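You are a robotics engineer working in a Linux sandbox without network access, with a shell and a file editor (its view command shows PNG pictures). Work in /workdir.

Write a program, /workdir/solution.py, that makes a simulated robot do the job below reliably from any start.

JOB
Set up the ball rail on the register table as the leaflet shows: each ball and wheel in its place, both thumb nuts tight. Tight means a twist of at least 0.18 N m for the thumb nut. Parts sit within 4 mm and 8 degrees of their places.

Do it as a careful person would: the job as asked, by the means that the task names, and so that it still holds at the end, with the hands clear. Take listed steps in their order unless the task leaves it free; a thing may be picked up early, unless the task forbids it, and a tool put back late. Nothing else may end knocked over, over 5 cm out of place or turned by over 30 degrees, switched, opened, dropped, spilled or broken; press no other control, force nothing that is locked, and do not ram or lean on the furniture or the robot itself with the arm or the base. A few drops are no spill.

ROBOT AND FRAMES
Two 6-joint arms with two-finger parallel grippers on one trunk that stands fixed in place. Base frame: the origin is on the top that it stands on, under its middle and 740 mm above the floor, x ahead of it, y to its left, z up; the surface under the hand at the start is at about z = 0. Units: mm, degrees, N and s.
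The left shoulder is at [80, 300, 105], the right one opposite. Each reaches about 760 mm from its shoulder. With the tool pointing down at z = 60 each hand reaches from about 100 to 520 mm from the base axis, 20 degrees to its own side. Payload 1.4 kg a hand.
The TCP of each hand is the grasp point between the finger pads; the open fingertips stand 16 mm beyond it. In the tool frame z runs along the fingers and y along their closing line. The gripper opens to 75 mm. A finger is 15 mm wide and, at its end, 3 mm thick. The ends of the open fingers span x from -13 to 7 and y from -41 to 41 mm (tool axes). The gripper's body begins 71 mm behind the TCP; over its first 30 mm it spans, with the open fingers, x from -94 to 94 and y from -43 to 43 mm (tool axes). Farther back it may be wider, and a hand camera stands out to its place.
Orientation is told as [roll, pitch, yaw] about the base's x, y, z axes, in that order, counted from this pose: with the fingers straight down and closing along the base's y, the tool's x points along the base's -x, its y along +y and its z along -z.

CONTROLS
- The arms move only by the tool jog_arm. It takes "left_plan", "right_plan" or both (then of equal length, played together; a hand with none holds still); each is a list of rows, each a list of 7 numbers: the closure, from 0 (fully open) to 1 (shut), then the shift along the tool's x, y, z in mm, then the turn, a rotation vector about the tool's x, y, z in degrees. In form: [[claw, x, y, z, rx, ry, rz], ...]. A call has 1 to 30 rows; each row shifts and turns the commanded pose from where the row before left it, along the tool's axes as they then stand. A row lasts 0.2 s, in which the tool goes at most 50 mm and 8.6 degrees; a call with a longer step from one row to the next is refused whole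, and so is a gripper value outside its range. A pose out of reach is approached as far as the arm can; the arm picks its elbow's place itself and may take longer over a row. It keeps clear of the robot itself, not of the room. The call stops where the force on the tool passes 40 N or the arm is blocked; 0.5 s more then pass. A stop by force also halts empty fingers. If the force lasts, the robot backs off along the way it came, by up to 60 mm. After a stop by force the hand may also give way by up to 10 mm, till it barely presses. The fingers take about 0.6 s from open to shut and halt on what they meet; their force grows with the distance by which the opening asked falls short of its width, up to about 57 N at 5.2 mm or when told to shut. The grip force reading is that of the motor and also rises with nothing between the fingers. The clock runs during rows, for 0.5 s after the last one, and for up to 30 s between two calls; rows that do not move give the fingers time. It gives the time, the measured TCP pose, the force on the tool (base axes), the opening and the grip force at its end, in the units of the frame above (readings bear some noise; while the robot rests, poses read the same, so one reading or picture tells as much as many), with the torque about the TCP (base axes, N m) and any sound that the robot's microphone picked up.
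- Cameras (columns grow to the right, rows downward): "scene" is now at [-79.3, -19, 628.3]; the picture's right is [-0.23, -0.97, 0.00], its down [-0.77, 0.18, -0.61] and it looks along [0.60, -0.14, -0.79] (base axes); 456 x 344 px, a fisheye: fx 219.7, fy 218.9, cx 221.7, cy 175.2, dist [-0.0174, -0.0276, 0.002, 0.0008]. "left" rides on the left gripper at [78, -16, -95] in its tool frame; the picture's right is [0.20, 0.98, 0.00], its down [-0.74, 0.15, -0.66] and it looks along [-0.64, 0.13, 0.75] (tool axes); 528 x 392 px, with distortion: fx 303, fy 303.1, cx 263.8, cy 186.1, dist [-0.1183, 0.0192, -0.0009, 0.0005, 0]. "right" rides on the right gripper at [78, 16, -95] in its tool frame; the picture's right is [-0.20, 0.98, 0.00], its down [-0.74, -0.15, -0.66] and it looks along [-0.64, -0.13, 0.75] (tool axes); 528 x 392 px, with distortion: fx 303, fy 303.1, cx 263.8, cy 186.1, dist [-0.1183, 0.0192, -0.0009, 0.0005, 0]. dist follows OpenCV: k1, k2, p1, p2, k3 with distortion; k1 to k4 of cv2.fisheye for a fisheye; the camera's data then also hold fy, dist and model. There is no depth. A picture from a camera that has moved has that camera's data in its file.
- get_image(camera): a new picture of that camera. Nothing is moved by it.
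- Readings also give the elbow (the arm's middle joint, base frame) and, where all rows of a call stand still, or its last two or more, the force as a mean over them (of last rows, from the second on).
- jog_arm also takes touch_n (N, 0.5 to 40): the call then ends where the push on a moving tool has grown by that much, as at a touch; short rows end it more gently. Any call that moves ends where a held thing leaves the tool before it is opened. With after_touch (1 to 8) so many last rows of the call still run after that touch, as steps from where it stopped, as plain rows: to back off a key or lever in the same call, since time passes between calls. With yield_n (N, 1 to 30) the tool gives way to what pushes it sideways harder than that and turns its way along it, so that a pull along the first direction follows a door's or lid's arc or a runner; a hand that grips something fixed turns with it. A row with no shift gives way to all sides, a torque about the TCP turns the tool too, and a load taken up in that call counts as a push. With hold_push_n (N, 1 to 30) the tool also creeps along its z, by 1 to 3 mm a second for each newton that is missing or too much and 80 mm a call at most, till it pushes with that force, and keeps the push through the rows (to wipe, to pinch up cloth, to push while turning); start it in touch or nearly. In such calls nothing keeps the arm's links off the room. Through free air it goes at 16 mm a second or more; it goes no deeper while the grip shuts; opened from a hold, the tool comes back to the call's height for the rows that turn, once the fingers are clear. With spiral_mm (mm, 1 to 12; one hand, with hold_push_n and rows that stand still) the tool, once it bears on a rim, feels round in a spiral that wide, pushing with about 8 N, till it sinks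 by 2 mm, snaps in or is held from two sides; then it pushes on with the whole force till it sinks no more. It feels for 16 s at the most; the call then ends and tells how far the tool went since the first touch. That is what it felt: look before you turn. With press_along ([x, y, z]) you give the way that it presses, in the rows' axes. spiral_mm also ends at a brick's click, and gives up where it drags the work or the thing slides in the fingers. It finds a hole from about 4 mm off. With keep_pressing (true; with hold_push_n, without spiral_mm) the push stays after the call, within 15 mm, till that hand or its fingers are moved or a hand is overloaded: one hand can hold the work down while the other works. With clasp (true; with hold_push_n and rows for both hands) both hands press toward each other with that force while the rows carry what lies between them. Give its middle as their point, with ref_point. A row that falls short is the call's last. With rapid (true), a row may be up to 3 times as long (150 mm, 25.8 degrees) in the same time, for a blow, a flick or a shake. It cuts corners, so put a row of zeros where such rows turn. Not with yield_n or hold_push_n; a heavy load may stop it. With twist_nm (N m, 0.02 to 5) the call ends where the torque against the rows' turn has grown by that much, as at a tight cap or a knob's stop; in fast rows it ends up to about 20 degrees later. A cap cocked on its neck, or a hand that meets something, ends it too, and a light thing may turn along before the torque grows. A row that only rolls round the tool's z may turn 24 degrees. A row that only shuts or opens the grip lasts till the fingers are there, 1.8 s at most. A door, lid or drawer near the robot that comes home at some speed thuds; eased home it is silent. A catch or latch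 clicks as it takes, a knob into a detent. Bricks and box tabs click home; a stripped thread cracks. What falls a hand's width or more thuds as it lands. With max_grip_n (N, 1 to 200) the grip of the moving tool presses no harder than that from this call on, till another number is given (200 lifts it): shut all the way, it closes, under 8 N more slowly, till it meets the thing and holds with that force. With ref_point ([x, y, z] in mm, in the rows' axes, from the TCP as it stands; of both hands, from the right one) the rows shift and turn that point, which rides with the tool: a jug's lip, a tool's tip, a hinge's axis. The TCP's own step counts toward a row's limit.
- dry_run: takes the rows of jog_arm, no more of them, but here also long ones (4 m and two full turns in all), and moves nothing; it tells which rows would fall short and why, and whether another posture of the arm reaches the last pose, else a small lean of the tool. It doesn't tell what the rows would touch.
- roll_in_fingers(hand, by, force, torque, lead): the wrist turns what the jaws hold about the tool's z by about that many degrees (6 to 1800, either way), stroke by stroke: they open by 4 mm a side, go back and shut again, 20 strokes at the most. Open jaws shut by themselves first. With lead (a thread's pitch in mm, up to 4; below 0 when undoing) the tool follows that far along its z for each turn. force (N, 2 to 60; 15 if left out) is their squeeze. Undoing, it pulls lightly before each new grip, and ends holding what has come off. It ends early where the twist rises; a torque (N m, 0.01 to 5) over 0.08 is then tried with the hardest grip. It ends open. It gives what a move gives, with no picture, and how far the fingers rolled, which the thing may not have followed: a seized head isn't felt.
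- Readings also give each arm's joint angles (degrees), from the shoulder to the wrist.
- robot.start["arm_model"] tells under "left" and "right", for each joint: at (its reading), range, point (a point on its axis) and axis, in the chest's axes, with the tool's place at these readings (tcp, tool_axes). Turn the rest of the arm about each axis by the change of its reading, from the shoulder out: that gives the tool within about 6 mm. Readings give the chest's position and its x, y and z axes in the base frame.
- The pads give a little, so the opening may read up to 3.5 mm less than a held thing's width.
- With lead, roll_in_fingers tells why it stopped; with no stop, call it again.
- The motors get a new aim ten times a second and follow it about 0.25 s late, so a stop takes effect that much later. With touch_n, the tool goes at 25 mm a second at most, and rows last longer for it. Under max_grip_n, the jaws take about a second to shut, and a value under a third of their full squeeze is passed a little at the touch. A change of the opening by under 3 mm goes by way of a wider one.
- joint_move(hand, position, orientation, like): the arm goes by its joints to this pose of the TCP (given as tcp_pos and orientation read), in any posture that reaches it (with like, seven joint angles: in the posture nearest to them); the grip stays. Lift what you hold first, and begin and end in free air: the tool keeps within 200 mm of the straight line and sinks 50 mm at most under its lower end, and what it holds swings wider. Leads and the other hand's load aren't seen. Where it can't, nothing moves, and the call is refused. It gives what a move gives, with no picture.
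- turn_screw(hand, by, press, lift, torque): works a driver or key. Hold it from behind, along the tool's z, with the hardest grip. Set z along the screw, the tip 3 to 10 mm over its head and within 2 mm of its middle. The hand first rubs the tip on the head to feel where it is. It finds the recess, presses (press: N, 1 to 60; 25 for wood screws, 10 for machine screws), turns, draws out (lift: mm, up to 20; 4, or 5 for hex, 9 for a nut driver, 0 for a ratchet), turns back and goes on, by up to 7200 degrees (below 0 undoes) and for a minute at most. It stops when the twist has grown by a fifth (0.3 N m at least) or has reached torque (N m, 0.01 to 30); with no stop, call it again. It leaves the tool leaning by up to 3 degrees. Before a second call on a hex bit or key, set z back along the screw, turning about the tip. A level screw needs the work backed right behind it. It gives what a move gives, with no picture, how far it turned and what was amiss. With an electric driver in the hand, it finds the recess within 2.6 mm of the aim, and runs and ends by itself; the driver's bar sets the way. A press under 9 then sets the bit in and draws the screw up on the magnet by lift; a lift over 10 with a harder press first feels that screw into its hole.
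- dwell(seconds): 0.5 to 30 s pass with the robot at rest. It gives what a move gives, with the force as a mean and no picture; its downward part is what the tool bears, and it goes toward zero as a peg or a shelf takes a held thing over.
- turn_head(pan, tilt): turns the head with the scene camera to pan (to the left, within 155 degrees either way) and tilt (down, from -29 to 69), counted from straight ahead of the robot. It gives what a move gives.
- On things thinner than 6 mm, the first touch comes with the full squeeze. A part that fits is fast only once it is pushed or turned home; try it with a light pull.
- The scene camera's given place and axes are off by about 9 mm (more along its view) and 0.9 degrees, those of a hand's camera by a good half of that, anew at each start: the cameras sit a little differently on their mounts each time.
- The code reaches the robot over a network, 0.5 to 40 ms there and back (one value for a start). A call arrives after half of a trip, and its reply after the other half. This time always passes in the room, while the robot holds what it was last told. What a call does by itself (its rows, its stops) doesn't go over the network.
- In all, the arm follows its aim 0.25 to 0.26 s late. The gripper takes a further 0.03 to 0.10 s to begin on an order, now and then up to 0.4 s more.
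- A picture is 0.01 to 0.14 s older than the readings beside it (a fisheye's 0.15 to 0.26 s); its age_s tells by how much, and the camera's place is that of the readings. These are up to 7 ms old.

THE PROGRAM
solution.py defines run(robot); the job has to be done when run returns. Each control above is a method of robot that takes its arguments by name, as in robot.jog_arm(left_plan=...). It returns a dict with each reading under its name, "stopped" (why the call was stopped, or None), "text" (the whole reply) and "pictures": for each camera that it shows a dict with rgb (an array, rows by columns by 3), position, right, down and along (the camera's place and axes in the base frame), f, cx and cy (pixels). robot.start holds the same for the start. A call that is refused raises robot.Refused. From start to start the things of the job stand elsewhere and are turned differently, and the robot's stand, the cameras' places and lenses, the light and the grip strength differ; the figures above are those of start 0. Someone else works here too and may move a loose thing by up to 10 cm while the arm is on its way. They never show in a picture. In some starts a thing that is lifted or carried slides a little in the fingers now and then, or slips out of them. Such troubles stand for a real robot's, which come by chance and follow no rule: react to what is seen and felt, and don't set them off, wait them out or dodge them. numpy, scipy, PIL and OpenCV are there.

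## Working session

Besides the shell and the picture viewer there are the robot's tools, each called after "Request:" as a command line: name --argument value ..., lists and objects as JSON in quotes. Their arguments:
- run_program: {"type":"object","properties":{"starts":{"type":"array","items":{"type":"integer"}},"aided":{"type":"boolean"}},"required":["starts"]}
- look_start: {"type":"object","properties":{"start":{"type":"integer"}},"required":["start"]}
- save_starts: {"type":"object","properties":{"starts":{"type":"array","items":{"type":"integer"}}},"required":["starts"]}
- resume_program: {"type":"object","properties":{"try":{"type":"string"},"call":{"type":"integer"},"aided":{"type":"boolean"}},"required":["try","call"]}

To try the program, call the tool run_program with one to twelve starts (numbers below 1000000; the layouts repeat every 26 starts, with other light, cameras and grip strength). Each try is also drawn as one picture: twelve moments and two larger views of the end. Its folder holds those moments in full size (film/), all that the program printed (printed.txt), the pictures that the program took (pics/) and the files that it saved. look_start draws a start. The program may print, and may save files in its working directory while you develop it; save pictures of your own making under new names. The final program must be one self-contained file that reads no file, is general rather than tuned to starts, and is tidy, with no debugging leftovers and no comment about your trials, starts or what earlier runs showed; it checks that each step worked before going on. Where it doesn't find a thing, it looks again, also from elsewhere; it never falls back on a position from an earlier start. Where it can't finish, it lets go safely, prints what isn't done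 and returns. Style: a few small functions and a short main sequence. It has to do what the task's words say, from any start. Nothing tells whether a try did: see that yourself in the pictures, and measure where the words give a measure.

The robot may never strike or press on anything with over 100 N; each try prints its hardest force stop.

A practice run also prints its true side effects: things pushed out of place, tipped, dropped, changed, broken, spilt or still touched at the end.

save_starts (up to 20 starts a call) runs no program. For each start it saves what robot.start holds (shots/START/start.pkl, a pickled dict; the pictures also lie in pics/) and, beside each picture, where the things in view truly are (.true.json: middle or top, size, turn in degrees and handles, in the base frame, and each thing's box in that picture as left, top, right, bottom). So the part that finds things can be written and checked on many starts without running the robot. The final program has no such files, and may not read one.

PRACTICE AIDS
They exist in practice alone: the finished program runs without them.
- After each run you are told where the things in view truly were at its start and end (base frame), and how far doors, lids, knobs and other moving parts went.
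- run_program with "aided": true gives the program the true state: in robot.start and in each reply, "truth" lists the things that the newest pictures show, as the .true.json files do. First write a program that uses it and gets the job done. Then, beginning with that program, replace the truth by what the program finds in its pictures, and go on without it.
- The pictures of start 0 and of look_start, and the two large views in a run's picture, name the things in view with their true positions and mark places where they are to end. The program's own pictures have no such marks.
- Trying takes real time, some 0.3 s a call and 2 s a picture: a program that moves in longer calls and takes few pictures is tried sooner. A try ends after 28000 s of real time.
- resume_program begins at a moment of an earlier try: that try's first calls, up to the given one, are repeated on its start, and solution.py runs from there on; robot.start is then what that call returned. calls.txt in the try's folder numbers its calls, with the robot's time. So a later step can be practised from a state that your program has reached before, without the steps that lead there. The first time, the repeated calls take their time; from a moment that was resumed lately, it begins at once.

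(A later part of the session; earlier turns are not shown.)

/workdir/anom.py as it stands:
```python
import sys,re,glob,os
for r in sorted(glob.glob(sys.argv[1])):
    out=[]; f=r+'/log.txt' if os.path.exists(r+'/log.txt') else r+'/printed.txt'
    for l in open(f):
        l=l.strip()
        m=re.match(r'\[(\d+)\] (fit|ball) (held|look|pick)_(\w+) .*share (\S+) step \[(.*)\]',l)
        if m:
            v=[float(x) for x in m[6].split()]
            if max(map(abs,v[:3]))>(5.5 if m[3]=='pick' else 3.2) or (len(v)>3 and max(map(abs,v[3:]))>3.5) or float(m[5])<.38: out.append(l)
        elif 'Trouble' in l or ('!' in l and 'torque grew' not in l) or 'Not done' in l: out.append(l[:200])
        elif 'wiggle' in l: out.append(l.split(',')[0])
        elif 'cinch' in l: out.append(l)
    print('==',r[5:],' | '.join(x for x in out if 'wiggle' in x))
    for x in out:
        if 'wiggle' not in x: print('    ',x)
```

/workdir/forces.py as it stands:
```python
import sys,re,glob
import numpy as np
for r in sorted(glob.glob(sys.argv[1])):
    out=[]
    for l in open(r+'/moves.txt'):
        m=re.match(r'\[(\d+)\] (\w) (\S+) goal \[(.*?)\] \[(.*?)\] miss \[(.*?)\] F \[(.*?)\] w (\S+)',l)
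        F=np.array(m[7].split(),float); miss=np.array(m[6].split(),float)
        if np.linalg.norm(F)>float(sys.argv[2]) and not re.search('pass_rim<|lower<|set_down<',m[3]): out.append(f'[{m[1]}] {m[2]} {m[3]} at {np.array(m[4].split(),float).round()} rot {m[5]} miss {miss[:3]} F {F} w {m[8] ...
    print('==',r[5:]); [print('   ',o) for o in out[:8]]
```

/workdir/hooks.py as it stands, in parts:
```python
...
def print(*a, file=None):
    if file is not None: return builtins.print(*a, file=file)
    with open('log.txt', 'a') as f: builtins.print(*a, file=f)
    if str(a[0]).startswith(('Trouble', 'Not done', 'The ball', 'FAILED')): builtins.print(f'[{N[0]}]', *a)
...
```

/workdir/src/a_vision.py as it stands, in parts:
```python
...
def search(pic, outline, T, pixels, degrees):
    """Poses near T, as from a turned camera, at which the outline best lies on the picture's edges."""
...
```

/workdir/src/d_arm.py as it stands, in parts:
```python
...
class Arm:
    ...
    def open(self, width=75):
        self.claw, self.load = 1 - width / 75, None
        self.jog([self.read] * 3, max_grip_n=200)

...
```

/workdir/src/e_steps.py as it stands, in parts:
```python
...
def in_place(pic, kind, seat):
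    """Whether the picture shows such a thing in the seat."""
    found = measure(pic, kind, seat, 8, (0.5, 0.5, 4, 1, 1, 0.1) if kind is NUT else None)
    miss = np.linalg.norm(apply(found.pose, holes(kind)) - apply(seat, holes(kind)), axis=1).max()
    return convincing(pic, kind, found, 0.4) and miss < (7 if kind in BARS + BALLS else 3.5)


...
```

```bash
cd /workdir && cat > slides.py <<'EOF'
import re,glob,os,collections
import numpy as np
for r in sorted(glob.glob('runs/0[34]*')):
    f=r+'/log.txt'
    if not os.path.exists(f) or r[5:8] in ('039','040','042'): continue
    out=[]
    for l in open(f):
        m=re.match(r'\s*\[(\d+)\] (fit|ball) (held|look)_(\w+) (?:n=(\d+) )?share (\S+) step \[(.*)\]',l)
        if m:
            v=np.array(m[7].split(),float)
            if abs(v[2])>3.1 or float(m[6])<0.3: out.append(f'{m[1]}:{m[4]}{m[5] or ""} dz{v[2]:.0f} s{m[6]}')
        elif 'left the' in l or 'thud' in l: out.append(l.strip()[:70])
    if out: print(r[5:],' | '.join(out[:7]))
EOF
python3 slides.py | cut -c1-260
```

```text
035_start29 35:blue1224 dz-3 s0.66
035_start40 [115] ! stopped in row 3 (right hand): the held thing left the tool; t | [176] ! stopped in row 3 (left hand): the held thing left the tool; th
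036_start40 Trouble: injected: the held thing left the tool | Trouble: injected: the held thing left the tool | Trouble: injected: the held thing left the tool | Trouble: injected: the held thing left the tool
036_start52 Trouble: injected: the held thing left the tool | Trouble: injected: the held thing left the tool | Trouble: injected: the held thing left the tool | Trouble: injected: the held thing left the tool
036_start53 Trouble: injected: the held thing left the tool | Trouble: injected: the held thing left the tool | [280] ! stopped in row 3 (right hand): the held thing left the tool; t
036_start54 Trouble: injected: the held thing left the tool | [128] ! stopped in row 1 (left hand): the held thing left the tool; th | [130] ! heard: thud | [131] ! heard: thud | Trouble: injected: the held thing left the tool | Trouble: injected: the held thi
036_start55 Trouble: injected: the held thing left the tool | Trouble: injected: the held thing left the tool | Trouble: injected: the held thing left the tool | Trouble: injected: the held thing left the tool
036_start56 Trouble: injected: the held thing left the tool | Trouble: injected: the held thing left the tool | Trouble: injected: the held thing left the tool | Trouble: injected: the held thing left the tool
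038_start58 [178] ! stopped in row 3 (left hand): the held thing left the tool; th
038_start61 34:blue1224 dz-5 s0.65 | 214:yellow660 dz1 s0.29 | 502:black74 dz-8 s0.91
038_start66 [70] ! stopped in row 3 (left hand): the held thing left the tool; the | [109] ! stopped in row 3 (right hand): the held thing left the tool; t
041_start22 [213] ! stopped in row 3 (left hand): the held thing left the tool; th
041_start24 575:orange74 dz-3 s0.68
041_start25 57:blue1224 dz-5 s0.72 | 521:black74 dz-8 s0.94
041_start79 422:black74 dz-5 s0.93
043_start25 216:yellow660 dz-4 s0.94
043_start47 464:orange74 dz-4 s0.65
043_start49 41:blue1224 dz-3 s0.69
043_start72 430:black74 dz-7 s0.90
043_start81 36:blue1224 dz-5 s0.69
```

```bash
cd /workdir && for r in 038_start61 041_start25 041_start79; do echo == $r; grep -h "Trouble\|held_" runs/$r/log.txt | cut -c1-120 | awk '{print}' | head -60 | grep -B2 -A1 "Trouble"; done; grep -h -A1 "left the tool" runs/038_start66/log.txt runs/041_start22/log.txt | cut -c1-250; awk -F'[][]' '$2>=66 && $2<=72' runs/038_start66/moves.txt | cut -c1-170
```

```text
== 038_start61
   [212] fit held_yellow n=660 share 0.91 step [-0.08  0.18  0.17  0.27  0.02 -0.18]
   [214] fit held_yellow n=660 share 0.29 step [-10.49 -14.01   1.46   0.48  14.31  -1.04]
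Trouble: the keeper bar is not where it was in the fingers
   [235] fit held_yellow n=660 share 0.92 step [ 0.11  0.11 -0.03  0.28  0.02  0.04]
--
   [372] fit held_black n=154 share 0.53 step [-0.5   0.06  0.87  0.12  0.17  0.  ]
   [451] fit held_black n=74 share 0.95 step [-0.52 -0.28  0.44  0.05  0.    0.1 ]
Trouble: the right hand does not get to [262. 121.  69.]
   [502] fit held_black n=74 share 0.91 step [-0.43  0.01 -8.06  0.11  0.   -0.03]
Trouble: no rubber wheel is to be seen
Trouble: no rubber wheel is to be seen
Trouble: no rubber wheel is to be seen
Trouble: no rubber wheel is to be seen
Trouble: no rubber wheel is to be seen
== 041_start25
   [36] fit held_blue n=1224 share 0.35 step [ 0.81  7.91 -1.6  -0.09 -2.44  5.23]
Trouble: the ball rail is not where it was in the fingers
   [57] fit held_blue n=1224 share 0.72 step [ 0.88  0.09 -4.85 -0.55 -0.54  0.13]
--
   [150] ball measure_held_green share 0.75 step [-0.75  0.15 -0.65]
   [171] ball measure_held_red share 0.76 step [ 0.99 -0.3  -0.71]
Trouble: the fingers missed the plastic ball
   [213] ball measure_held_red share 0.62 step [0. 0. 0.]
== 041_start79
   [70] ! stopped in row 3 (left hand): the held thing left the tool; the commanded pose is now the measured one
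   [73] fit sight n=1772 share 0.64 step [ 1.58  0.01 -0.52 -0.17 -0.23  0.36]
--
   [109] ! stopped in row 3 (right hand): the held thing left the tool; the commanded pose is now the measured one
   [112] fit sight n=1772 share 0.54 step [ 0.14  0.2   0.06  0.14  0.06 -0.42]
--
   [213] ! stopped in row 3 (left hand): the held thing left the tool; the commanded pose is now the measured one
   [216] fit sight n=1772 share 0.64 step [ 1.26 -0.16 -0.01 -0.11 -0.09  0.24]
[67] l move<put_ball goal [307.1  40.1  53.6] [ -0.  -0. -90.] miss [-0.6  0.9 -0.4  0.4  0.4  0.2] F [ 2.5 -2.4  0.9] w 20.5
[68] l move<put_ball goal [307.1  40.1  43.6] [ -0.  -0. -90.] miss [-0.1 -0.2  0.  -0.1  0.  -0.2] F [ 0.9 -1.4  2.7] w 20.5
[70] l move<let_go goal [307.   40.1  78. ] [  0.   1. -90.] miss [ 0.9 -1.1 22.6 -0.4 -0.3  0.1] F [ 1.1 -0.1  1.2] w 34.6
[71] l settle<move goal [307.   40.1  78. ] [  0.   1. -90.] miss [ 0.1 -0.5  2.3 -0.3 -0.2  0.1] F [ 0.5  1.6 -2.9] w 31.4
[72] l travel<look_at goal [280.4  68.  100. ] [  0.   0. -46.] miss [-0.8  0.5 -1.3  0.4  0.1  0.3] F [ 1.4 -1.9  1.1] w 74.9
```

Request:
run_program --starts '[73,74,75,76,77,82,83,84,85,86,87,88]'

```text
start 73: the program ran to its end; ended at 834 s after 527 calls; force stops 0; side effects: none; picture: runs/044_start73/film.png
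truly, at the start (base frame, mm): ball rail middle [331.0, -441.0, 13.0], turned 20.0 degrees; keeper bar middle [335.0, 190.0, 15.0], turned 0.0 degrees; rubber wheel middle [403.0, -291.0, 22.0], turned -90.0 degrees; brush wheel middle [403.0, -211.0, 22.0], turned -90.0 degrees; thumb nut middle [415.0, 124.0, 13.0], turned 160.0 degrees; thumb nut middle [396.0, 3.0, 13.0], turned 169.0 degrees; colour strip middle [270.0, 325.0, 14.0], turned 0.0 degrees; post nut middle [395.0, 435.0, 12.0], turned -180.0 degrees; colour strip middle [270.0, 400.0, 14.0], turned 0.0 degrees; post nut middle [395.0, 500.0, 12.0], turned -180.0 degrees; colour strip middle [270.0, 475.0, 14.0], turned 0.0 degrees; green ink can middle [635.0, 370.0, 46.0], turned -87.0 degrees; leaflet middle [599.0, -124.0, 133.0], turned -90.0 degrees; orange ink can middle [645.0, 235.0, 46.0], turned -80.0 degrees; front cover middle [270.0, 550.0, 14.0], turned 0.0 degrees; back cover middle [380.0, 700.0, 31.0], turned -90.0 degrees
truly, at the end (base frame, mm): ball rail middle [305.0, -89.0, 28.0], turned 90.0 degrees; keeper bar middle [305.0, -89.0, 35.0], turned -90.0 degrees; plastic ball middle [305.0, -173.0, 23.0], turned 19.0 degrees; rubber wheel middle [304.0, 75.0, 34.0], turned -90.0 degrees; brush wheel middle [305.0, -255.0, 34.0], turned -90.0 degrees; thumb nut middle [305.0, 25.0, 51.0], turned 104.0 degrees; thumb nut middle [305.0, -205.0, 51.0], turned 169.0 degrees; colour strip middle [270.0, 325.0, 14.0], turned 0.0 degrees; colour strip middle [270.0, 400.0, 14.0], turned 0.0 degrees; colour strip middle [270.0, 475.0, 14.0], turned 0.0 degrees; post nut middle [395.0, 435.0, 12.0], turned -180.0 degrees; front cover middle [270.0, 550.0, 14.0], turned 0.0 degrees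; back cover middle [380.0, 700.0, 31.0], turned -90.0 degrees; green ink can middle [635.0, 370.0, 46.0], turned -87.0 degrees; orange ink can middle [645.0, 235.0, 46.0], turned -80.0 degrees; leaflet middle [599.0, -124.0, 133.0], turned -90.0 degrees
[527] The ball rail is set up.

start 74: the program ran to its end; ended at 808 s after 499 calls; force stops 0; side effects: none; picture: runs/044_start74/film.png
truly, at the start (base frame, mm): ball rail middle [441.0, -333.0, 13.0], turned -4.0 degrees; keeper bar middle [285.0, 240.0, 15.0], turned 0.0 degrees; steel ball middle [147.0, -186.0, 16.0], turned -90.0 degrees; glass ball middle [147.0, -270.0, 16.0], turned -90.0 degrees; plastic ball middle [147.0, -144.0, 16.0], turned -90.0 degrees; plastic ball middle [147.0, 83.0, 16.0], turned -90.0 degrees; plastic ball middle [147.0, -228.0, 16.0], turned -90.0 degrees; rubber wheel middle [353.0, -241.0, 22.0], turned -90.0 degrees; brush wheel middle [353.0, -161.0, 22.0], turned -90.0 degrees; thumb nut middle [343.0, 190.0, 13.0], turned -170.0 degrees; thumb nut middle [365.0, 112.0, 13.0], turned 160.0 degrees; orange ink can middle [595.0, 285.0, 46.0], turned -80.0 degrees; colour strip middle [220.0, 375.0, 14.0], turned 0.0 degrees; post nut middle [345.0, 485.0, 12.0], turned -180.0 degrees; green ink can middle [585.0, 420.0, 46.0], turned -87.0 degrees; colour strip middle [220.0, 450.0, 14.0], turned 0.0 degrees
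truly, at the end (base frame, mm): ball rail middle [254.0, -40.0, 28.0], turned 90.0 degrees; keeper bar middle [255.0, -40.0, 35.0], turned -90.0 degrees; steel ball middle [254.0, 16.0, 23.0], turned -38.0 degrees; steel ball middle [253.0, 44.0, 23.0], turned -114.0 degrees; glass ball middle [255.0, -13.0, 23.0], turned -125.0 degrees; glass ball middle [255.0, -40.0, 23.0], turned 1.0 degrees; plastic ball middle [255.0, -96.0, 23.0], turned -62.0 degrees; plastic ball middle [254.0, -69.0, 23.0], turned -111.0 degrees; rubber wheel middle [255.0, 124.0, 34.0], turned -90.0 degrees; brush wheel middle [255.0, -206.0, 34.0], turned -90.0 degrees; thumb nut middle [255.0, -155.0, 51.0], turned 65.0 degrees; thumb nut middle [255.0, 75.0, 51.0], turned 86.0 degrees; colour strip middle [220.0, 375.0, 14.0], turned 0.0 degrees; colour strip middle [220.0, 450.0, 14.0], turned 0.0 degrees; green ink can middle [585.0, 420.0, 46.0], turned -87.0 degrees; orange ink can middle [595.0, 285.0, 46.0], turned -80.0 degrees
[27] Trouble: the ball rail has been moved
[499] The ball rail is set up.

start 75: the program ran to its end; ended at 754 s after 469 calls; force stops 0; side effects: none; picture: runs/044_start75/film.png
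truly, at the start (base frame, mm): ball rail middle [263.0, -438.0, 13.0], turned 19.0 degrees; keeper bar middle [315.0, 192.0, 15.0], turned 3.0 degrees; rubber wheel middle [403.0, -291.0, 22.0], turned -90.0 degrees; brush wheel middle [403.0, -211.0, 22.0], turned -90.0 degrees; thumb nut middle [438.0, 112.0, 13.0], turned 147.0 degrees; thumb nut middle [438.0, -88.0, 13.0], turned 143.0 degrees; colour strip middle [270.0, 325.0, 14.0], turned 0.0 degrees; post nut middle [395.0, 435.0, 12.0], turned -180.0 degrees; colour strip middle [270.0, 400.0, 14.0], turned 0.0 degrees; post nut middle [395.0, 500.0, 12.0], turned -180.0 degrees; colour strip middle [270.0, 475.0, 14.0], turned 0.0 degrees; green ink can middle [635.0, 370.0, 46.0], turned -87.0 degrees; orange ink can middle [645.0, 235.0, 46.0], turned -80.0 degrees; leaflet middle [606.0, -120.0, 133.0], turned -89.0 degrees; front cover middle [270.0, 550.0, 14.0], turned 0.0 degrees; back cover middle [380.0, 700.0, 31.0], turned -90.0 degrees
truly, at the end (base frame, mm): ball rail middle [304.0, -90.0, 28.0], turned 90.0 degrees; keeper bar middle [304.0, -89.0, 35.0], turned -90.0 degrees; rubber wheel middle [305.0, 75.0, 34.0], turned -90.0 degrees; brush wheel middle [305.0, -255.0, 34.0], turned -90.0 degrees; thumb nut middle [305.0, 25.0, 51.0], turned 135.0 degrees; thumb nut middle [305.0, -205.0, 51.0], turned 54.0 degrees; colour strip middle [270.0, 325.0, 14.0], turned 0.0 degrees; colour strip middle [270.0, 400.0, 14.0], turned 0.0 degrees; colour strip middle [270.0, 475.0, 14.0], turned 0.0 degrees; post nut middle [395.0, 435.0, 12.0], turned -180.0 degrees; post nut middle [395.0, 500.0, 12.0], turned -180.0 degrees; front cover middle [270.0, 550.0, 14.0], turned 0.0 degrees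; green ink can middle [635.0, 370.0, 46.0], turned -87.0 degrees; orange ink can middle [645.0, 235.0, 46.0], turned -80.0 degrees; leaflet middle [606.0, -120.0, 133.0], turned -89.0 degrees
[469] The ball rail is set up.

start 76: the program ran to its end; ended at 856 s after 556 calls; force stops 0; side effects: none; picture: runs/044_start76/film.png
truly, at the start (base frame, mm): ball rail middle [257.0, -428.0, 13.0], turned 6.0 degrees; keeper bar middle [335.0, 190.0, 15.0], turned 0.0 degrees; rubber wheel middle [403.0, -291.0, 22.0], turned -90.0 degrees; brush wheel middle [403.0, -211.0, 22.0], turned -90.0 degrees; thumb nut middle [432.0, 119.0, 13.0], turned 177.0 degrees; thumb nut middle [393.0, 12.0, 13.0], turned 160.0 degrees; colour strip middle [270.0, 325.0, 14.0], turned 0.0 degrees; post nut middle [395.0, 435.0, 12.0], turned -180.0 degrees; colour strip middle [270.0, 400.0, 14.0], turned 0.0 degrees; leaflet middle [545.0, -123.0, 133.0], turned -91.0 degrees; post nut middle [395.0, 500.0, 12.0], turned -180.0 degrees; colour strip middle [270.0, 475.0, 14.0], turned 0.0 degrees; green ink can middle [635.0, 370.0, 46.0], turned -87.0 degrees; orange ink can middle [645.0, 235.0, 46.0], turned -80.0 degrees; front cover middle [270.0, 550.0, 14.0], turned 0.0 degrees; back cover middle [380.0, 700.0, 31.0], turned -90.0 degrees
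truly, at the end (base frame, mm): ball rail middle [305.0, -89.0, 28.0], turned 90.0 degrees; keeper bar middle [305.0, -89.0, 35.0], turned -90.0 degrees; rubber wheel middle [305.0, 75.0, 34.0], turned -90.0 degrees; brush wheel middle [306.0, -255.0, 34.0], turned -90.0 degrees; thumb nut middle [305.0, 25.0, 51.0], turned 113.0 degrees; thumb nut middle [305.0, -205.0, 51.0], turned 25.0 degrees; colour strip middle [270.0, 400.0, 14.0], turned 0.0 degrees; colour strip middle [270.0, 325.0, 14.0], turned 0.0 degrees; colour strip middle [270.0, 475.0, 14.0], turned 0.0 degrees; post nut middle [395.0, 435.0, 12.0], turned -180.0 degrees; post nut middle [395.0, 500.0, 12.0], turned -180.0 degrees; front cover middle [270.0, 550.0, 14.0], turned 0.0 degrees; back cover middle [380.0, 700.0, 31.0], turned -90.0 degrees; green ink can middle [635.0, 370.0, 46.0], turned -87.0 degrees; leaflet middle [545.0, -123.0, 133.0], turned -91.0 degrees; orange ink can middle [645.0, 235.0, 46.0], turned -80.0 degrees
[556] The ball rail is set up.

start 77: the program ran to its end; ended at 800 s after 500 calls; force stops 0; side effects: none; picture: runs/044_start77/film.png
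truly, at the start (base frame, mm): ball rail middle [336.0, -376.0, 13.0], turned -2.0 degrees; keeper bar middle [335.0, 190.0, 15.0], turned 0.0 degrees; steel ball middle [197.0, 75.0, 16.0], turned -90.0 degrees; glass ball middle [197.0, 117.0, 16.0], turned -90.0 degrees; plastic ball middle [197.0, 33.0, 16.0], turned -90.0 degrees; rubber wheel middle [403.0, -291.0, 22.0], turned -90.0 degrees; brush wheel middle [403.0, -211.0, 22.0], turned -90.0 degrees; thumb nut middle [393.0, 113.0, 13.0], turned -152.0 degrees; thumb nut middle [424.0, 51.0, 13.0], turned 167.0 degrees; colour strip middle [270.0, 325.0, 14.0], turned 0.0 degrees; post nut middle [395.0, 435.0, 12.0], turned -180.0 degrees; colour strip middle [270.0, 400.0, 14.0], turned 0.0 degrees; post nut middle [395.0, 500.0, 12.0], turned -180.0 degrees; colour strip middle [270.0, 475.0, 14.0], turned 0.0 degrees; green ink can middle [635.0, 370.0, 46.0], turned -87.0 degrees; orange ink can middle [645.0, 235.0, 46.0], turned -80.0 degrees
truly, at the end (base frame, mm): ball rail middle [305.0, -89.0, 28.0], turned 90.0 degrees; keeper bar middle [305.0, -90.0, 35.0], turned -90.0 degrees; rubber wheel middle [304.0, 76.0, 34.0], turned -90.0 degrees; brush wheel middle [305.0, -255.0, 34.0], turned -90.0 degrees; thumb nut middle [305.0, 25.0, 51.0], turned 177.0 degrees; thumb nut middle [305.0, -205.0, 51.0], turned 26.0 degrees; colour strip middle [270.0, 400.0, 14.0], turned 0.0 degrees; colour strip middle [270.0, 325.0, 14.0], turned 0.0 degrees; post nut middle [395.0, 435.0, 12.0], turned -180.0 degrees; colour strip middle [270.0, 475.0, 14.0], turned 0.0 degrees; post nut middle [395.0, 500.0, 12.0], turned -180.0 degrees; front cover middle [270.0, 550.0, 14.0], turned 0.0 degrees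; green ink can middle [635.0, 370.0, 46.0], turned -87.0 degrees; back cover middle [380.0, 700.0, 31.0], turned -90.0 degrees; orange ink can middle [645.0, 235.0, 46.0], turned -80.0 degrees; leaflet middle [561.0, -71.0, 133.0], turned -91.0 degrees
[500] The ball rail is set up.

start 82: the program ran to its end; ended at 747 s after 461 calls; force stops 0; side effects: none; picture: runs/044_start82/film.png
truly, at the start (base frame, mm): ball rail middle [296.0, -365.0, 13.0], turned 9.0 degrees; keeper bar middle [285.0, 240.0, 15.0], turned 0.0 degrees; glass ball middle [147.0, -270.0, 16.0], turned -90.0 degrees; plastic ball middle [147.0, -228.0, 16.0], turned -90.0 degrees; rubber wheel middle [353.0, -241.0, 22.0], turned -90.0 degrees; brush wheel middle [353.0, -161.0, 22.0], turned -90.0 degrees; thumb nut middle [331.0, 188.0, 13.0], turned -170.0 degrees; thumb nut middle [378.0, 40.0, 13.0], turned -154.0 degrees; orange ink can middle [595.0, 285.0, 46.0], turned -80.0 degrees; colour strip middle [220.0, 375.0, 14.0], turned 0.0 degrees; post nut middle [345.0, 485.0, 12.0], turned -180.0 degrees; green ink can middle [585.0, 420.0, 46.0], turned -87.0 degrees; leaflet middle [523.0, -80.0, 133.0], turned -91.0 degrees; colour strip middle [220.0, 450.0, 14.0], turned 0.0 degrees; colour strip middle [220.0, 525.0, 14.0], turned 0.0 degrees; front cover middle [220.0, 600.0, 14.0], turned 0.0 degrees
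truly, at the end (base frame, mm): ball rail middle [254.0, -39.0, 28.0], turned 90.0 degrees; keeper bar middle [255.0, -39.0, 35.0], turned -90.0 degrees; steel ball middle [255.0, 17.0, 23.0], turned -78.0 degrees; steel ball middle [255.0, 44.0, 23.0], turned -112.0 degrees; glass ball middle [255.0, -12.0, 23.0], turned -133.0 degrees; rubber wheel middle [255.0, 126.0, 34.0], turned -90.0 degrees; brush wheel middle [255.0, -205.0, 34.0], turned -90.0 degrees; thumb nut middle [255.0, 75.0, 51.0], turned 123.0 degrees; thumb nut middle [255.0, -155.0, 51.0], turned 125.0 degrees; colour strip middle [220.0, 375.0, 14.0], turned 0.0 degrees; colour strip middle [220.0, 450.0, 14.0], turned 0.0 degrees; post nut middle [345.0, 485.0, 12.0], turned -180.0 degrees; front cover middle [220.0, 600.0, 14.0], turned 0.0 degrees; green ink can middle [585.0, 420.0, 46.0], turned -87.0 degrees; orange ink can middle [595.0, 285.0, 46.0], turned -80.0 degrees; leaflet middle [523.0, -80.0, 133.0], turned -91.0 degrees
[461] The ball rail is set up.

start 83: the program ran to its end; ended at 739 s after 459 calls; force stops 0; side effects: none; picture: runs/044_start83/film.png
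truly, at the start (base frame, mm): ball rail middle [307.0, -414.0, 13.0], turned 16.0 degrees; keeper bar middle [278.0, 234.0, 3.0], turned 4.0 degrees; rubber wheel middle [403.0, -291.0, 22.0], turned -90.0 degrees; brush wheel middle [403.0, -211.0, 22.0], turned -90.0 degrees; thumb nut middle [393.0, 124.0, 13.0], turned 170.0 degrees; thumb nut middle [401.0, 24.0, 13.0], turned 163.0 degrees; colour strip middle [270.0, 325.0, 14.0], turned 0.0 degrees; post nut middle [395.0, 435.0, 12.0], turned -180.0 degrees; colour strip middle [270.0, 400.0, 14.0], turned 0.0 degrees; post nut middle [395.0, 500.0, 12.0], turned -180.0 degrees; colour strip middle [270.0, 475.0, 14.0], turned 0.0 degrees; green ink can middle [635.0, 370.0, 46.0], turned -87.0 degrees; orange ink can middle [645.0, 235.0, 46.0], turned -80.0 degrees; leaflet middle [573.0, -85.0, 133.0], turned -83.0 degrees; front cover middle [270.0, 550.0, 14.0], turned 0.0 degrees; back cover middle [380.0, 700.0, 31.0], turned -90.0 degrees
truly, at the end (base frame, mm): ball rail middle [304.0, -90.0, 28.0], turned 90.0 degrees; keeper bar middle [305.0, -89.0, 35.0], turned -90.0 degrees; steel ball middle [304.0, -33.0, 23.0], turned 1.0 degrees; steel ball middle [305.0, -6.0, 23.0], turned -121.0 degrees; rubber wheel middle [304.0, 76.0, 34.0], turned -90.0 degrees; brush wheel middle [305.0, -256.0, 34.0], turned -90.0 degrees; thumb nut middle [305.0, 25.0, 51.0], turned 151.0 degrees; thumb nut middle [305.0, -205.0, 51.0], turned 93.0 degrees; colour strip middle [270.0, 400.0, 14.0], turned 0.0 degrees; colour strip middle [270.0, 325.0, 14.0], turned 0.0 degrees; colour strip middle [270.0, 475.0, 14.0], turned 0.0 degrees; post nut middle [395.0, 435.0, 12.0], turned -180.0 degrees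; green ink can middle [635.0, 370.0, 46.0], turned -87.0 degrees; orange ink can middle [645.0, 235.0, 46.0], turned -80.0 degrees; leaflet middle [573.0, -85.0, 133.0], turned -83.0 degrees
[459] The ball rail is set up.

start 84: the program ran to its end; ended at 813 s after 525 calls; force stops 0; side effects: none; picture: runs/044_start84/film.png
truly, at the start (base frame, mm): ball rail middle [306.0, -357.0, 13.0], turned -12.0 degrees; keeper bar middle [268.0, 237.0, 15.0], turned 2.0 degrees; rubber wheel middle [353.0, -241.0, 22.0], turned -90.0 degrees; brush wheel middle [353.0, -161.0, 22.0], turned -90.0 degrees; thumb nut middle [357.0, 186.0, 13.0], turned 173.0 degrees; thumb nut middle [343.0, 58.0, 13.0], turned 160.0 degrees; orange ink can middle [595.0, 285.0, 46.0], turned -80.0 degrees; colour strip middle [220.0, 375.0, 14.0], turned 0.0 degrees; post nut middle [345.0, 485.0, 12.0], turned -180.0 degrees; green ink can middle [585.0, 420.0, 46.0], turned -87.0 degrees; colour strip middle [220.0, 450.0, 14.0], turned 0.0 degrees; leaflet middle [548.0, -67.0, 133.0], turned -86.0 degrees; colour strip middle [220.0, 525.0, 14.0], turned 0.0 degrees; front cover middle [220.0, 600.0, 14.0], turned 0.0 degrees
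truly, at the end (base frame, mm): ball rail middle [255.0, -40.0, 28.0], turned 90.0 degrees; keeper bar middle [256.0, -39.0, 35.0], turned -90.0 degrees; steel ball middle [256.0, 15.0, 23.0], turned -23.0 degrees; steel ball middle [255.0, 43.0, 23.0], turned -116.0 degrees; glass ball middle [256.0, -12.0, 23.0], turned -137.0 degrees; rubber wheel middle [255.0, 125.0, 34.0], turned -91.0 degrees; brush wheel middle [255.0, -206.0, 34.0], turned -90.0 degrees; thumb nut middle [255.0, 75.0, 51.0], turned 103.0 degrees; thumb nut middle [255.0, -155.0, 51.0], turned -177.0 degrees; colour strip middle [220.0, 375.0, 14.0], turned 0.0 degrees; colour strip middle [220.0, 450.0, 14.0], turned 0.0 degrees; front cover middle [220.0, 600.0, 14.0], turned 0.0 degrees; green ink can middle [585.0, 420.0, 46.0], turned -87.0 degrees; orange ink can middle [595.0, 285.0, 46.0], turned -80.0 degrees; leaflet middle [548.0, -67.0, 133.0], turned -86.0 degrees
[525] The ball rail is set up.

start 85: the program ran to its end; ended at 774 s after 470 calls; force stops 0; side effects: none; picture: runs/044_start85/film.png
truly, at the start (base frame, mm): ball rail middle [417.0, -328.0, 13.0], turned -9.0 degrees; keeper bar middle [285.0, 240.0, 15.0], turned 0.0 degrees; steel ball middle [147.0, -186.0, 16.0], turned -90.0 degrees; glass ball middle [147.0, -270.0, 16.0], turned -90.0 degrees; plastic ball middle [147.0, -144.0, 16.0], turned -90.0 degrees; plastic ball middle [147.0, -228.0, 16.0], turned -90.0 degrees; rubber wheel middle [353.0, -241.0, 22.0], turned -90.0 degrees; brush wheel middle [353.0, -161.0, 22.0], turned -90.0 degrees; thumb nut middle [345.0, 166.0, 13.0], turned 155.0 degrees; thumb nut middle [368.0, 69.0, 13.0], turned -161.0 degrees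; orange ink can middle [595.0, 285.0, 46.0], turned -80.0 degrees; colour strip middle [220.0, 375.0, 14.0], turned 0.0 degrees; post nut middle [345.0, 485.0, 12.0], turned -180.0 degrees; green ink can middle [585.0, 420.0, 46.0], turned -87.0 degrees; leaflet middle [529.0, -22.0, 133.0], turned -89.0 degrees; colour strip middle [220.0, 525.0, 14.0], turned 0.0 degrees
truly, at the end (base frame, mm): ball rail middle [255.0, -40.0, 28.0], turned 90.0 degrees; keeper bar middle [255.0, -40.0, 35.0], turned -90.0 degrees; steel ball middle [255.0, 16.0, 23.0], turned -34.0 degrees; steel ball middle [255.0, 43.0, 23.0], turned -117.0 degrees; glass ball middle [255.0, -13.0, 23.0], turned -139.0 degrees; glass ball middle [255.0, -40.0, 23.0], turned -1.0 degrees; plastic ball middle [254.0, -97.0, 23.0], turned -82.0 degrees; plastic ball middle [255.0, -68.0, 23.0], turned -111.0 degrees; rubber wheel middle [255.0, 124.0, 34.0], turned -90.0 degrees; brush wheel middle [254.0, -205.0, 34.0], turned -90.0 degrees; thumb nut middle [255.0, 75.0, 51.0], turned 104.0 degrees; thumb nut middle [255.0, -155.0, 51.0], turned 112.0 degrees; colour strip middle [220.0, 375.0, 14.0], turned 0.0 degrees; colour strip middle [220.0, 450.0, 14.0], turned 0.0 degrees; green ink can middle [585.0, 420.0, 46.0], turned -87.0 degrees; orange ink can middle [595.0, 285.0, 46.0], turned -80.0 degrees
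[470] The ball rail is set up.

start 86: the program ran to its end; ended at 806 s after 506 calls; force stops 0; side effects: none; picture: runs/044_start86/film.png
truly, at the start (base frame, mm): ball rail middle [280.0, -374.0, 13.0], turned 4.0 degrees; keeper bar middle [285.0, 240.0, 15.0], turned 0.0 degrees; steel ball middle [147.0, 125.0, 16.0], turned -90.0 degrees; glass ball middle [147.0, 167.0, 16.0], turned -90.0 degrees; plastic ball middle [147.0, 83.0, 16.0], turned -90.0 degrees; rubber wheel middle [353.0, -241.0, 22.0], turned -90.0 degrees; brush wheel middle [353.0, -161.0, 22.0], turned -90.0 degrees; thumb nut middle [355.0, 155.0, 13.0], turned 176.0 degrees; thumb nut middle [364.0, 84.0, 13.0], turned -166.0 degrees; orange ink can middle [595.0, 285.0, 46.0], turned -80.0 degrees; colour strip middle [220.0, 375.0, 14.0], turned 0.0 degrees; post nut middle [345.0, 485.0, 12.0], turned -180.0 degrees; green ink can middle [585.0, 420.0, 46.0], turned -87.0 degrees; colour strip middle [220.0, 450.0, 14.0], turned 0.0 degrees; leaflet middle [505.0, -56.0, 133.0], turned -88.0 degrees; colour strip middle [220.0, 525.0, 14.0], turned 0.0 degrees
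truly, at the end (base frame, mm): ball rail middle [255.0, -39.0, 28.0], turned 90.0 degrees; keeper bar middle [255.0, -40.0, 35.0], turned -90.0 degrees; steel ball middle [255.0, 17.0, 23.0], turned -25.0 degrees; steel ball middle [255.0, 44.0, 23.0], turned -112.0 degrees; glass ball middle [255.0, -10.0, 23.0], turned -136.0 degrees; glass ball middle [254.0, -39.0, 23.0], turned 9.0 degrees; plastic ball middle [256.0, -95.0, 23.0], turned -84.0 degrees; plastic ball middle [255.0, -68.0, 23.0], turned -109.0 degrees; rubber wheel middle [255.0, 126.0, 34.0], turned -89.0 degrees; brush wheel middle [255.0, -205.0, 34.0], turned -90.0 degrees; thumb nut middle [255.0, 75.0, 51.0], turned 176.0 degrees; thumb nut middle [255.0, -155.0, 51.0], turned 113.0 degrees; colour strip middle [220.0, 375.0, 14.0], turned 0.0 degrees; colour strip middle [220.0, 450.0, 14.0], turned 0.0 degrees; post nut middle [345.0, 485.0, 12.0], turned -180.0 degrees; post nut middle [345.0, 550.0, 12.0], turned -180.0 degrees
[334] Trouble: the thumb nut has been moved
[506] The ball rail is set up.

start 87: the program ran to its end; ended at 773 s after 480 calls; force stops 0; side effects: none; picture: runs/044_start87/film.png
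truly, at the start (base frame, mm): ball rail middle [354.0, -374.0, 13.0], turned -10.0 degrees; keeper bar middle [285.0, 240.0, 15.0], turned 0.0 degrees; steel ball middle [147.0, -186.0, 16.0], turned -90.0 degrees; steel ball middle [147.0, 125.0, 16.0], turned -90.0 degrees; glass ball middle [147.0, 167.0, 16.0], turned -90.0 degrees; glass ball middle [147.0, -270.0, 16.0], turned -90.0 degrees; plastic ball middle [147.0, -144.0, 16.0], turned -90.0 degrees; plastic ball middle [147.0, 83.0, 16.0], turned -90.0 degrees; plastic ball middle [147.0, -228.0, 16.0], turned -90.0 degrees; rubber wheel middle [353.0, -241.0, 22.0], turned -90.0 degrees; brush wheel middle [353.0, -161.0, 22.0], turned -90.0 degrees; thumb nut middle [384.0, 180.0, 13.0], turned -144.0 degrees; thumb nut middle [352.0, 98.0, 13.0], turned -160.0 degrees; orange ink can middle [595.0, 285.0, 46.0], turned -80.0 degrees; colour strip middle [220.0, 375.0, 14.0], turned 0.0 degrees; post nut middle [345.0, 485.0, 12.0], turned -180.0 degrees
truly, at the end (base frame, mm): ball rail middle [254.0, -40.0, 28.0], turned 90.0 degrees; keeper bar middle [254.0, -40.0, 35.0], turned -90.0 degrees; steel ball middle [254.0, 17.0, 23.0], turned -31.0 degrees; steel ball middle [254.0, 45.0, 23.0], turned -101.0 degrees; glass ball middle [255.0, -12.0, 23.0], turned -141.0 degrees; glass ball middle [254.0, -39.0, 23.0], turned 2.0 degrees; plastic ball middle [255.0, -96.0, 23.0], turned -59.0 degrees; plastic ball middle [255.0, -68.0, 23.0], turned -113.0 degrees; rubber wheel middle [255.0, 125.0, 34.0], turned -90.0 degrees; brush wheel middle [256.0, -206.0, 34.0], turned -89.0 degrees; thumb nut middle [255.0, 75.0, 51.0], turned 106.0 degrees; thumb nut middle [255.0, -155.0, 51.0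], turned 115.0 degrees; colour strip middle [220.0, 375.0, 14.0], turned 0.0 degrees; colour strip middle [220.0, 450.0, 14.0], turned 0.0 degrees; green ink can middle [585.0, 420.0, 46.0], turned -87.0 degrees; orange ink can middle [595.0, 285.0, 46.0], turned -80.0 degrees
[480] The ball rail is set up.

start 88: the program ran to its end; ended at 778 s after 476 calls; force stops 0; side effects: none; picture: runs/044_start88/film.png
truly, at the start (base frame, mm): ball rail middle [387.0, -353.0, 13.0], turned 6.0 degrees; keeper bar middle [285.0, 240.0, 15.0], turned 0.0 degrees; rubber wheel middle [353.0, -241.0, 22.0], turned -90.0 degrees; brush wheel middle [353.0, -161.0, 22.0], turned -90.0 degrees; thumb nut middle [373.0, 173.0, 13.0], turned -144.0 degrees; thumb nut middle [353.0, 60.0, 13.0], turned -176.0 degrees; orange ink can middle [595.0, 285.0, 46.0], turned -80.0 degrees; colour strip middle [220.0, 375.0, 14.0], turned 0.0 degrees; post nut middle [345.0, 485.0, 12.0], turned -180.0 degrees; green ink can middle [585.0, 420.0, 46.0], turned -87.0 degrees; leaflet middle [514.0, -87.0, 133.0], turned -88.0 degrees; colour strip middle [220.0, 450.0, 14.0], turned 0.0 degrees; post nut middle [345.0, 550.0, 12.0], turned -180.0 degrees; colour strip middle [220.0, 525.0, 14.0], turned 0.0 degrees; front cover middle [220.0, 600.0, 14.0], turned 0.0 degrees
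truly, at the end (base frame, mm): ball rail middle [254.0, -40.0, 28.0], turned 90.0 degrees; keeper bar middle [255.0, -40.0, 35.0], turned -90.0 degrees; steel ball middle [255.0, 17.0, 23.0], turned -29.0 degrees; steel ball middle [255.0, 45.0, 23.0], turned -114.0 degrees; glass ball middle [255.0, -12.0, 23.0], turned -139.0 degrees; rubber wheel middle [255.0, 125.0, 34.0], turned -91.0 degrees; brush wheel middle [255.0, -205.0, 34.0], turned -90.0 degrees; thumb nut middle [255.0, 75.0, 51.0], turned 101.0 degrees; thumb nut middle [255.0, -155.0, 51.0], turned 124.0 degrees; colour strip middle [220.0, 375.0, 14.0], turned 0.0 degrees; colour strip middle [220.0, 450.0, 14.0], turned 0.0 degrees; post nut middle [345.0, 485.0, 12.0], turned -180.0 degrees; post nut middle [345.0, 550.0, 12.0], turned -180.0 degrees; front cover middle [220.0, 600.0, 14.0], turned 0.0 degrees; green ink can middle [585.0, 420.0, 46.0], turned -87.0 degrees; orange ink can middle [595.0, 285.0, 46.0], turned -80.0 degrees
[476] The ball rail is set up.
```

```bash
cd /workdir && ls runs | tail -3 && diff -rq src src_bak7; python3 anom.py 'runs/044*' | grep -v cinch | cut -c1-190 | head -50; python3 forces.py 'runs/044*' 11 | grep -v '^=='
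```

```text
044_start86
044_start87
044_start88
== 044_start73 [232] wiggle ('keeper bar' | [373] wiggle ('thumb nut' | [382] wiggle ('thumb nut' | [390] wiggle ('thumb nut'
     [316] ! left hand out of reach, approached as far as the arm can: row 1 (row 1: the arm can't take that pose from this posture; short by 0.0 mm and 3.0 degrees)
== 044_start74 [242] wiggle ('keeper bar'
     Trouble: the ball rail has been moved
     [433] ! right hand out of reach, approached as far as the arm can: row 1 (row 1: the arm can't take that pose from this posture; short by 0.0 mm and 3.0 degrees)
== 044_start75 
     [454] fit held_orange n=74 share 0.64 step [ 0.07 -0.63 -3.7   0.01 -0.    0.05]
== 044_start76 [52] wiggle ('ball rail' | [259] wiggle ('thumb nut' | [271] wiggle ('thumb nut' | [279] wiggle ('thumb nut' | [291] wiggle ('thumb nut' | [300] wiggle ('thumb nut' | [397] wi
== 044_start77 [47] wiggle ('ball rail' | [355] wiggle ('thumb nut'
== 044_start82 [244] wiggle ('thumb nut'
     [401] ! right hand out of reach, approached as far as the arm can: row 1 (row 1: the arm can't take that pose from this posture; short by 0.0 mm and 4.0 degrees)
== 044_start83 
== 044_start84 [372] wiggle ('thumb nut' | [383] wiggle ('thumb nut' | [393] wiggle ('thumb nut'
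== 044_start85 
     [208] fit held_yellow n=660 share 0.85 step [ 0.04 -0.03 -4.05  0.27 -0.74  0.04]
     [448] fit held_orange n=74 share 0.82 step [-0.07 -0.42 -5.14  0.01  0.    0.04]
== 044_start86 [54] wiggle ('ball rail'
     [334] fit pick_black n=154 share 0.09 step [ 1.67 -3.11  0.01 -0.    0.   -0.  ]
     Trouble: the thumb nut has been moved
== 044_start87 
== 044_start88 
     [119] ! stopped in row 3 (left hand): the held thing left the tool; the commanded pose is now the measured one
```

```bash
cd /workdir && grep -h cinch runs/04[34]*/log.txt | sed 's/np.float64//' | awk '{print $(NF)}' | tr -d '])' | sort -n | sed -n '1,3p;$p'; for r in runs/044*; do echo -n "$(grep -c "in_place.*True" $r/log.txt)/$(grep -c "in_place.*False" $r/log.txt) "; done; echo; ls runs/044_start76 | grep -v '^f[0-9]\|^look' | head -30
```

```text
0.65
15/5 15/6 15/5 15/5 15/5 15/5 15/5 15/5 15/5 15/6 15/5 15/5 
calls.txt
cp_1.pkl
cp_10.pkl
cp_11.pkl
cp_12.pkl
cp_13.pkl
cp_2.pkl
cp_3.pkl
cp_4.pkl
cp_5.pkl
cp_6.pkl
cp_7.pkl
cp_8.pkl
cp_9.pkl
film
film.png
log.txt
moves.txt
pics
printed.txt
solution.py
```

```bash
cd /workdir && awk -F'[][]' '$2>=308 && $2<=335' runs/044_start73/log.txt | cut -c1-200; awk -F'[][]' '$2>=425 && $2<=445' runs/044_start74/log.txt | cut -c1-200;  awk -F'[][]' '$2>=395 && $2<=410' runs/044_start82/log.txt | cut -c1-200; sed -n 312,322p runs/044_start73/calls.txt | cut -c1-200; grep -h cinch runs/04[34]*/log.txt | sed 's/np.float64//' | tr -d '[]()' | awk '{print $NF}' | sort -n | sed -n '1,3p;$p'
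```

```text
   [310] ! stopped in row 24 (left hand): the torque grew by the amount asked; the commanded pose is now the measured one
   [315] cinch (True, 0.05, array([0.12, 0.06, 0.53]))
   [316] ! left hand out of reach, approached as far as the arm can: row 1 (row 1: the arm can't take that pose from this posture; short by 0.0 mm and 3.0 degrees)
   [319] fit sight n=2160 share 0.62 step [ 0.27  0.02 -0.14 -0.04 -0.07  0.15]
   [319] fit in_place_black n=154 share 0.72 step [ 0.07  0.25  0.92 -0.11  0.17 -0.  ]
   [319] in_place ('thumb nut', True)
   [322] fit sight n=2160 share 0.64 step [-0.01  0.42  1.03  0.02  0.03  0.05]
   [322] fit examine_black n=154 share 0.26 step [-3.08  5.14 -0.01  0.06 -0.04 -0.  ]
   [322] fit examine_black n=154 share 0.19 step [ 4.82  6.97 -0.01  0.01  0.02  0.  ]
   [322] fit examine_black n=154 share 0.03 step [-1.14  0.05  0.   -0.   -0.   -0.  ]
   [326] fit examine_black n=154 share 0.22 step [ 2.55  5.6   0.    0.04  0.   -0.  ]
   [326] fit examine_black n=154 share 0.23 step [ 2.3   3.74 -0.01  0.02  0.01 -0.  ]
   [326] fit examine_black n=154 share 0.14 step [-15.33   1.54   0.08  -0.    -0.01  -0.  ]
   [329] fit sight n=2160 share 0.65 step [ 0.33 -0.44  0.54 -0.02 -0.05 -0.16]
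   [329] fit examine_black n=154 share 0.21 step [ 6.86  7.56 -0.01  0.02  0.02  0.  ]
   [329] fit examine_black n=154 share 0.02 step [-0.93  2.17 -0.   -0.   -0.   -0.  ]
   [329] fit examine_black n=154 share 0.17 step [-7.24 -0.82  0.   -0.03 -0.04 -0.  ]
   [331] fit sight n=2160 share 0.66 step [ 0.05 -0.04 -0.01 -0.05  0.08  0.  ]
   [331] fit examine_black n=154 share 0.22 step [ 5.36  7.11  0.02 -0.02 -0.   -0.  ]
   [331] fit examine_black n=154 share 0.19 step [-3.52  9.29  0.01 -0.   -0.    0.  ]
   [331] fit examine_black n=154 share 0.18 step [-2.81  5.1  -0.   -0.01 -0.   -0.  ]
   [426] ! stopped in row 24 (right hand): the torque grew by the amount asked; the commanded pose is now the measured one
   [432] cinch (True, np.float64(0.06), array([-0.68,  0.54,  0.55]))
   [433] ! right hand out of reach, approached as far as the arm can: row 1 (row 1: the arm can't take that pose from this posture; short by 0.0 mm and 3.0 degrees)
   [436] fit sight n=2160 share 0.42 step [-0.12  0.39 -0.21  0.08  0.04  0.05]
   [436] fit in_place_black n=154 share 0.65 step [ 0.13 -0.13  0.6  -0.09  0.11 -0.  ]
   [436] in_place ('thumb nut', True)
   [438] fit examine_black n=74 share 0.88 step [-0.73  0.73 -0.03  0.46 -0.   -0.18]
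   [439] choose_grip ('right', 'rubber wheel', array([ 359.27, -240.73,   21.97]), 'lean 0 roll 79')
   [442] fit sight n=2160 share 0.45 step [ 0.02  0.14 -0.07  0.02  0.14  0.15]
   [442] fit pick_black n=74 share 0.73 step [-0.26  0.09  0.32  1.24 -0.    1.54]
   [400] cinch (True, np.float64(0.06), array([-0.35,  0.29,  0.63]))
   [401] ! right hand out of reach, approached as far as the arm can: row 1 (row 1: the arm can't take that pose from this posture; short by 0.0 mm and 4.0 degrees)
   [404] fit sight n=2160 share 0.50 step [-0.45  0.42 -0.02  0.05  0.07  0.04]
   [404] fit in_place_black n=154 share 0.72 step [-0.51 -0.12  0.34  0.28 -0.45  0.  ]
   [404] in_place ('thumb nut', True)
   [406] fit examine_black n=74 share 0.90 step [-0.7  -1.28  0.24  0.79 -0.    0.35]
   [407] choose_grip ('right', 'rubber wheel', array([ 341.28, -248.7 ,   22.24]), 'lean 1 roll 80')
   [410] fit sight n=2160 share 0.48 step [0.3  0.14 0.21 0.01 0.15 0.08]
   [410] fit pick_black n=74 share 0.73 step [-1.05  0.15  0.09  1.23 -0.    1.47]
312 488.8 s jog_arm
313 489.5 s jog_arm
314 490.2 s jog_arm
315 490.9 s jog_arm
316 492.3 s jog_arm
317 493.4 s jog_arm
318 496.6 s jog_arm
319 496.6 s get_image
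320 499.1 s jog_arm
321 500.6 s jog_arm
322 500.6 s get_image
0.44
0.45
0.46
0.65
```

```bash
cd /workdir && awk -F'[][]' '$2>=30 && $2<=41' runs/041_start25/moves.txt | cut -c1-170; echo; awk -F'[][]' '$2>=208 && $2<=219' runs/038_start61/moves.txt | cut -c1-170; ls runs/041_start25/f03[4-9]* runs/038_start61/f21[2-5]*; grep -l "not where it was in the fingers\|left the tool" runs/0[12]*/printed.txt runs/03[0-4]*/printed.txt 2>/dev/null | head -20
```

```text
[30] r move<pick goal [ 350.7 -384.2   19.8] [-1.  0.  0.] miss [ 1.1 -0.5 -1.  -0.3  0.  -0.1] F [ 0.  -0.8  0.5] w 48.2
[31] r settle<move goal [ 350.7 -384.2   19.8] [-1.  0.  0.] miss [ 0.3 -0.3  1.2 -0.2  0.1 -0.2] F [-0.3  0.   0.6] w 48.2
[33] r rise<pick goal [ 350.3 -384.3   42.3] [-1.  0.  0.] miss [ 1.3 -0.   7.2 -0.1 -0.5  0.2] F [ 0.5 -0.4 -2.9] w 33.7
[34] r rise<pick goal [ 350.3 -384.3   42.3] [-1.  0.  0.] miss [-0.3 -0.2  0.2 -0.2  0.   0. ] F [ 0.  -0.8 -2.5] w 33.7
[35] r move<carry goal [ 350.5 -384.2   69. ] [-0.  0.  0.] miss [-0.2 -0.1 -4.5  0.5  0.4 -0.1] F [-2.5  1.3 -2.9] w 0.0
[38] r move<let_go goal [ 350.3 -383.7  110.4] [-0. -0.  0.] miss [-1.   0.1  2.1 -0.  -0.3  0. ] F [-0.8  0.3 -1.2] w 11.0
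[40] r travel<park goal [ 290. -370.  115.] [0. 0. 0.] miss [-3.9  0.8  0.8  0.3  0.2 -0. ] F [ 2.6 -1.5  0.3] w 74.7

[208] l move<pick goal [294.8 242.3  28.1] [0. 1. 0.] miss [-0.4  0.   0.2  0.3  0.1 -0.3] F [-0.2  0.5  0.3] w 44.1
[210] l rise<pick goal [294.7 242.1  51.6] [-0.  1.  0.] miss [ 1.7 -0.6  3.1 -0.1 -0.4  0. ] F [ 0.3  0.6 -2. ] w 29.2
[211] l move<carry goal [292.7 242.7  68. ] [-0. -0.  0.] miss [-0.7 -0.1  0.8 -0.1 -0.1 -0.1] F [ 1.   0.1 -1.5] w 29.2
[213] l carry<put_bar goal [310.  317.   95.8] [-1. -0.  1.] miss [ 0.4  0.3 -1.7 -0.1  0.3  0.1] F [-1.1 -0.3 -0.4] w 0.0
[216] l move<let_go goal [309.1 316.9 132.6] [-1. -0.  1.] miss [ 0.3 -0.1  0.5 -0.   0.   0. ] F [-1.7 -0.1 -1.3] w 10.9
[218] l travel<park goal [290. 370. 115.] [0. 0. 0.] miss [-1.3  0.8  0.8  0.4  0.1 -0. ] F [ 0.1 -1.  -0.1] w 74.9
runs/038_start61/f212_129_held_yellow.jpg
runs/038_start61/f212_130_sight.jpg
runs/038_start61/f214_131_held_yellow.jpg
runs/041_start25/f036_045_held_blue.jpg
runs/024_start11/printed.txt
runs/027_start4/printed.txt
runs/027_start6/printed.txt
```

```bash
cd /workdir && grep -h "not where it was in the fingers\|left the tool" runs/024_start11/printed.txt runs/027_start4/printed.txt runs/027_start6/printed.txt | cut -c1-200; python3 - <<'EOF'
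import glob,re,os
# any move in which the fingers shut to nothing while a load was carried
for r in sorted(glob.glob('runs/0*')):
    f=r+'/moves.txt'
    if not os.path.exists(f) or r[5:8] in ('036','039','040'): continue
    for l in open(f):
        m=re.search(r' w (\S+)$',l)
        if m and float(m[1])<5: print(r[5:], l[:110]); break
print(len([r for r in glob.glob('runs/0*') if os.path.exists(r+'/moves.txt')]))
EOF
```

```text
   [146] ! stopped in row 3 (left hand): the held thing left the tool; the commanded pose is now the measured one
Trouble: the left arm was stopped in row 3 (left hand): the held thing left the tool; the commanded pose is now the measured one
   [133] ! stopped in row 3 (left hand): the held thing left the tool; the commanded pose is now the measured one
Trouble: the left arm was stopped in row 3 (left hand): the held thing left the tool; the commanded pose is now the measured one
   [193] ! stopped in row 3 (right hand): the held thing left the tool; the commanded pose is now the measured one
Trouble: the right arm was stopped in row 3 (right hand): the held thing left the tool; the commanded pose is now the measured one
038_start61 [213] l carry<put_bar goal [310.  317.   95.8] [-1. -0.  1.] miss [ 0.4  0.3 -1.7 -0.1  0.3  0.1] F [-1.1 -0.3
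041_start25 [35] r move<carry goal [ 350.5 -384.2   69. ] [-0.  0.  0.] miss [-0.2 -0.1 -4.5  0.5  0.4 -0.1] F [-2.5  1.3 
111
```

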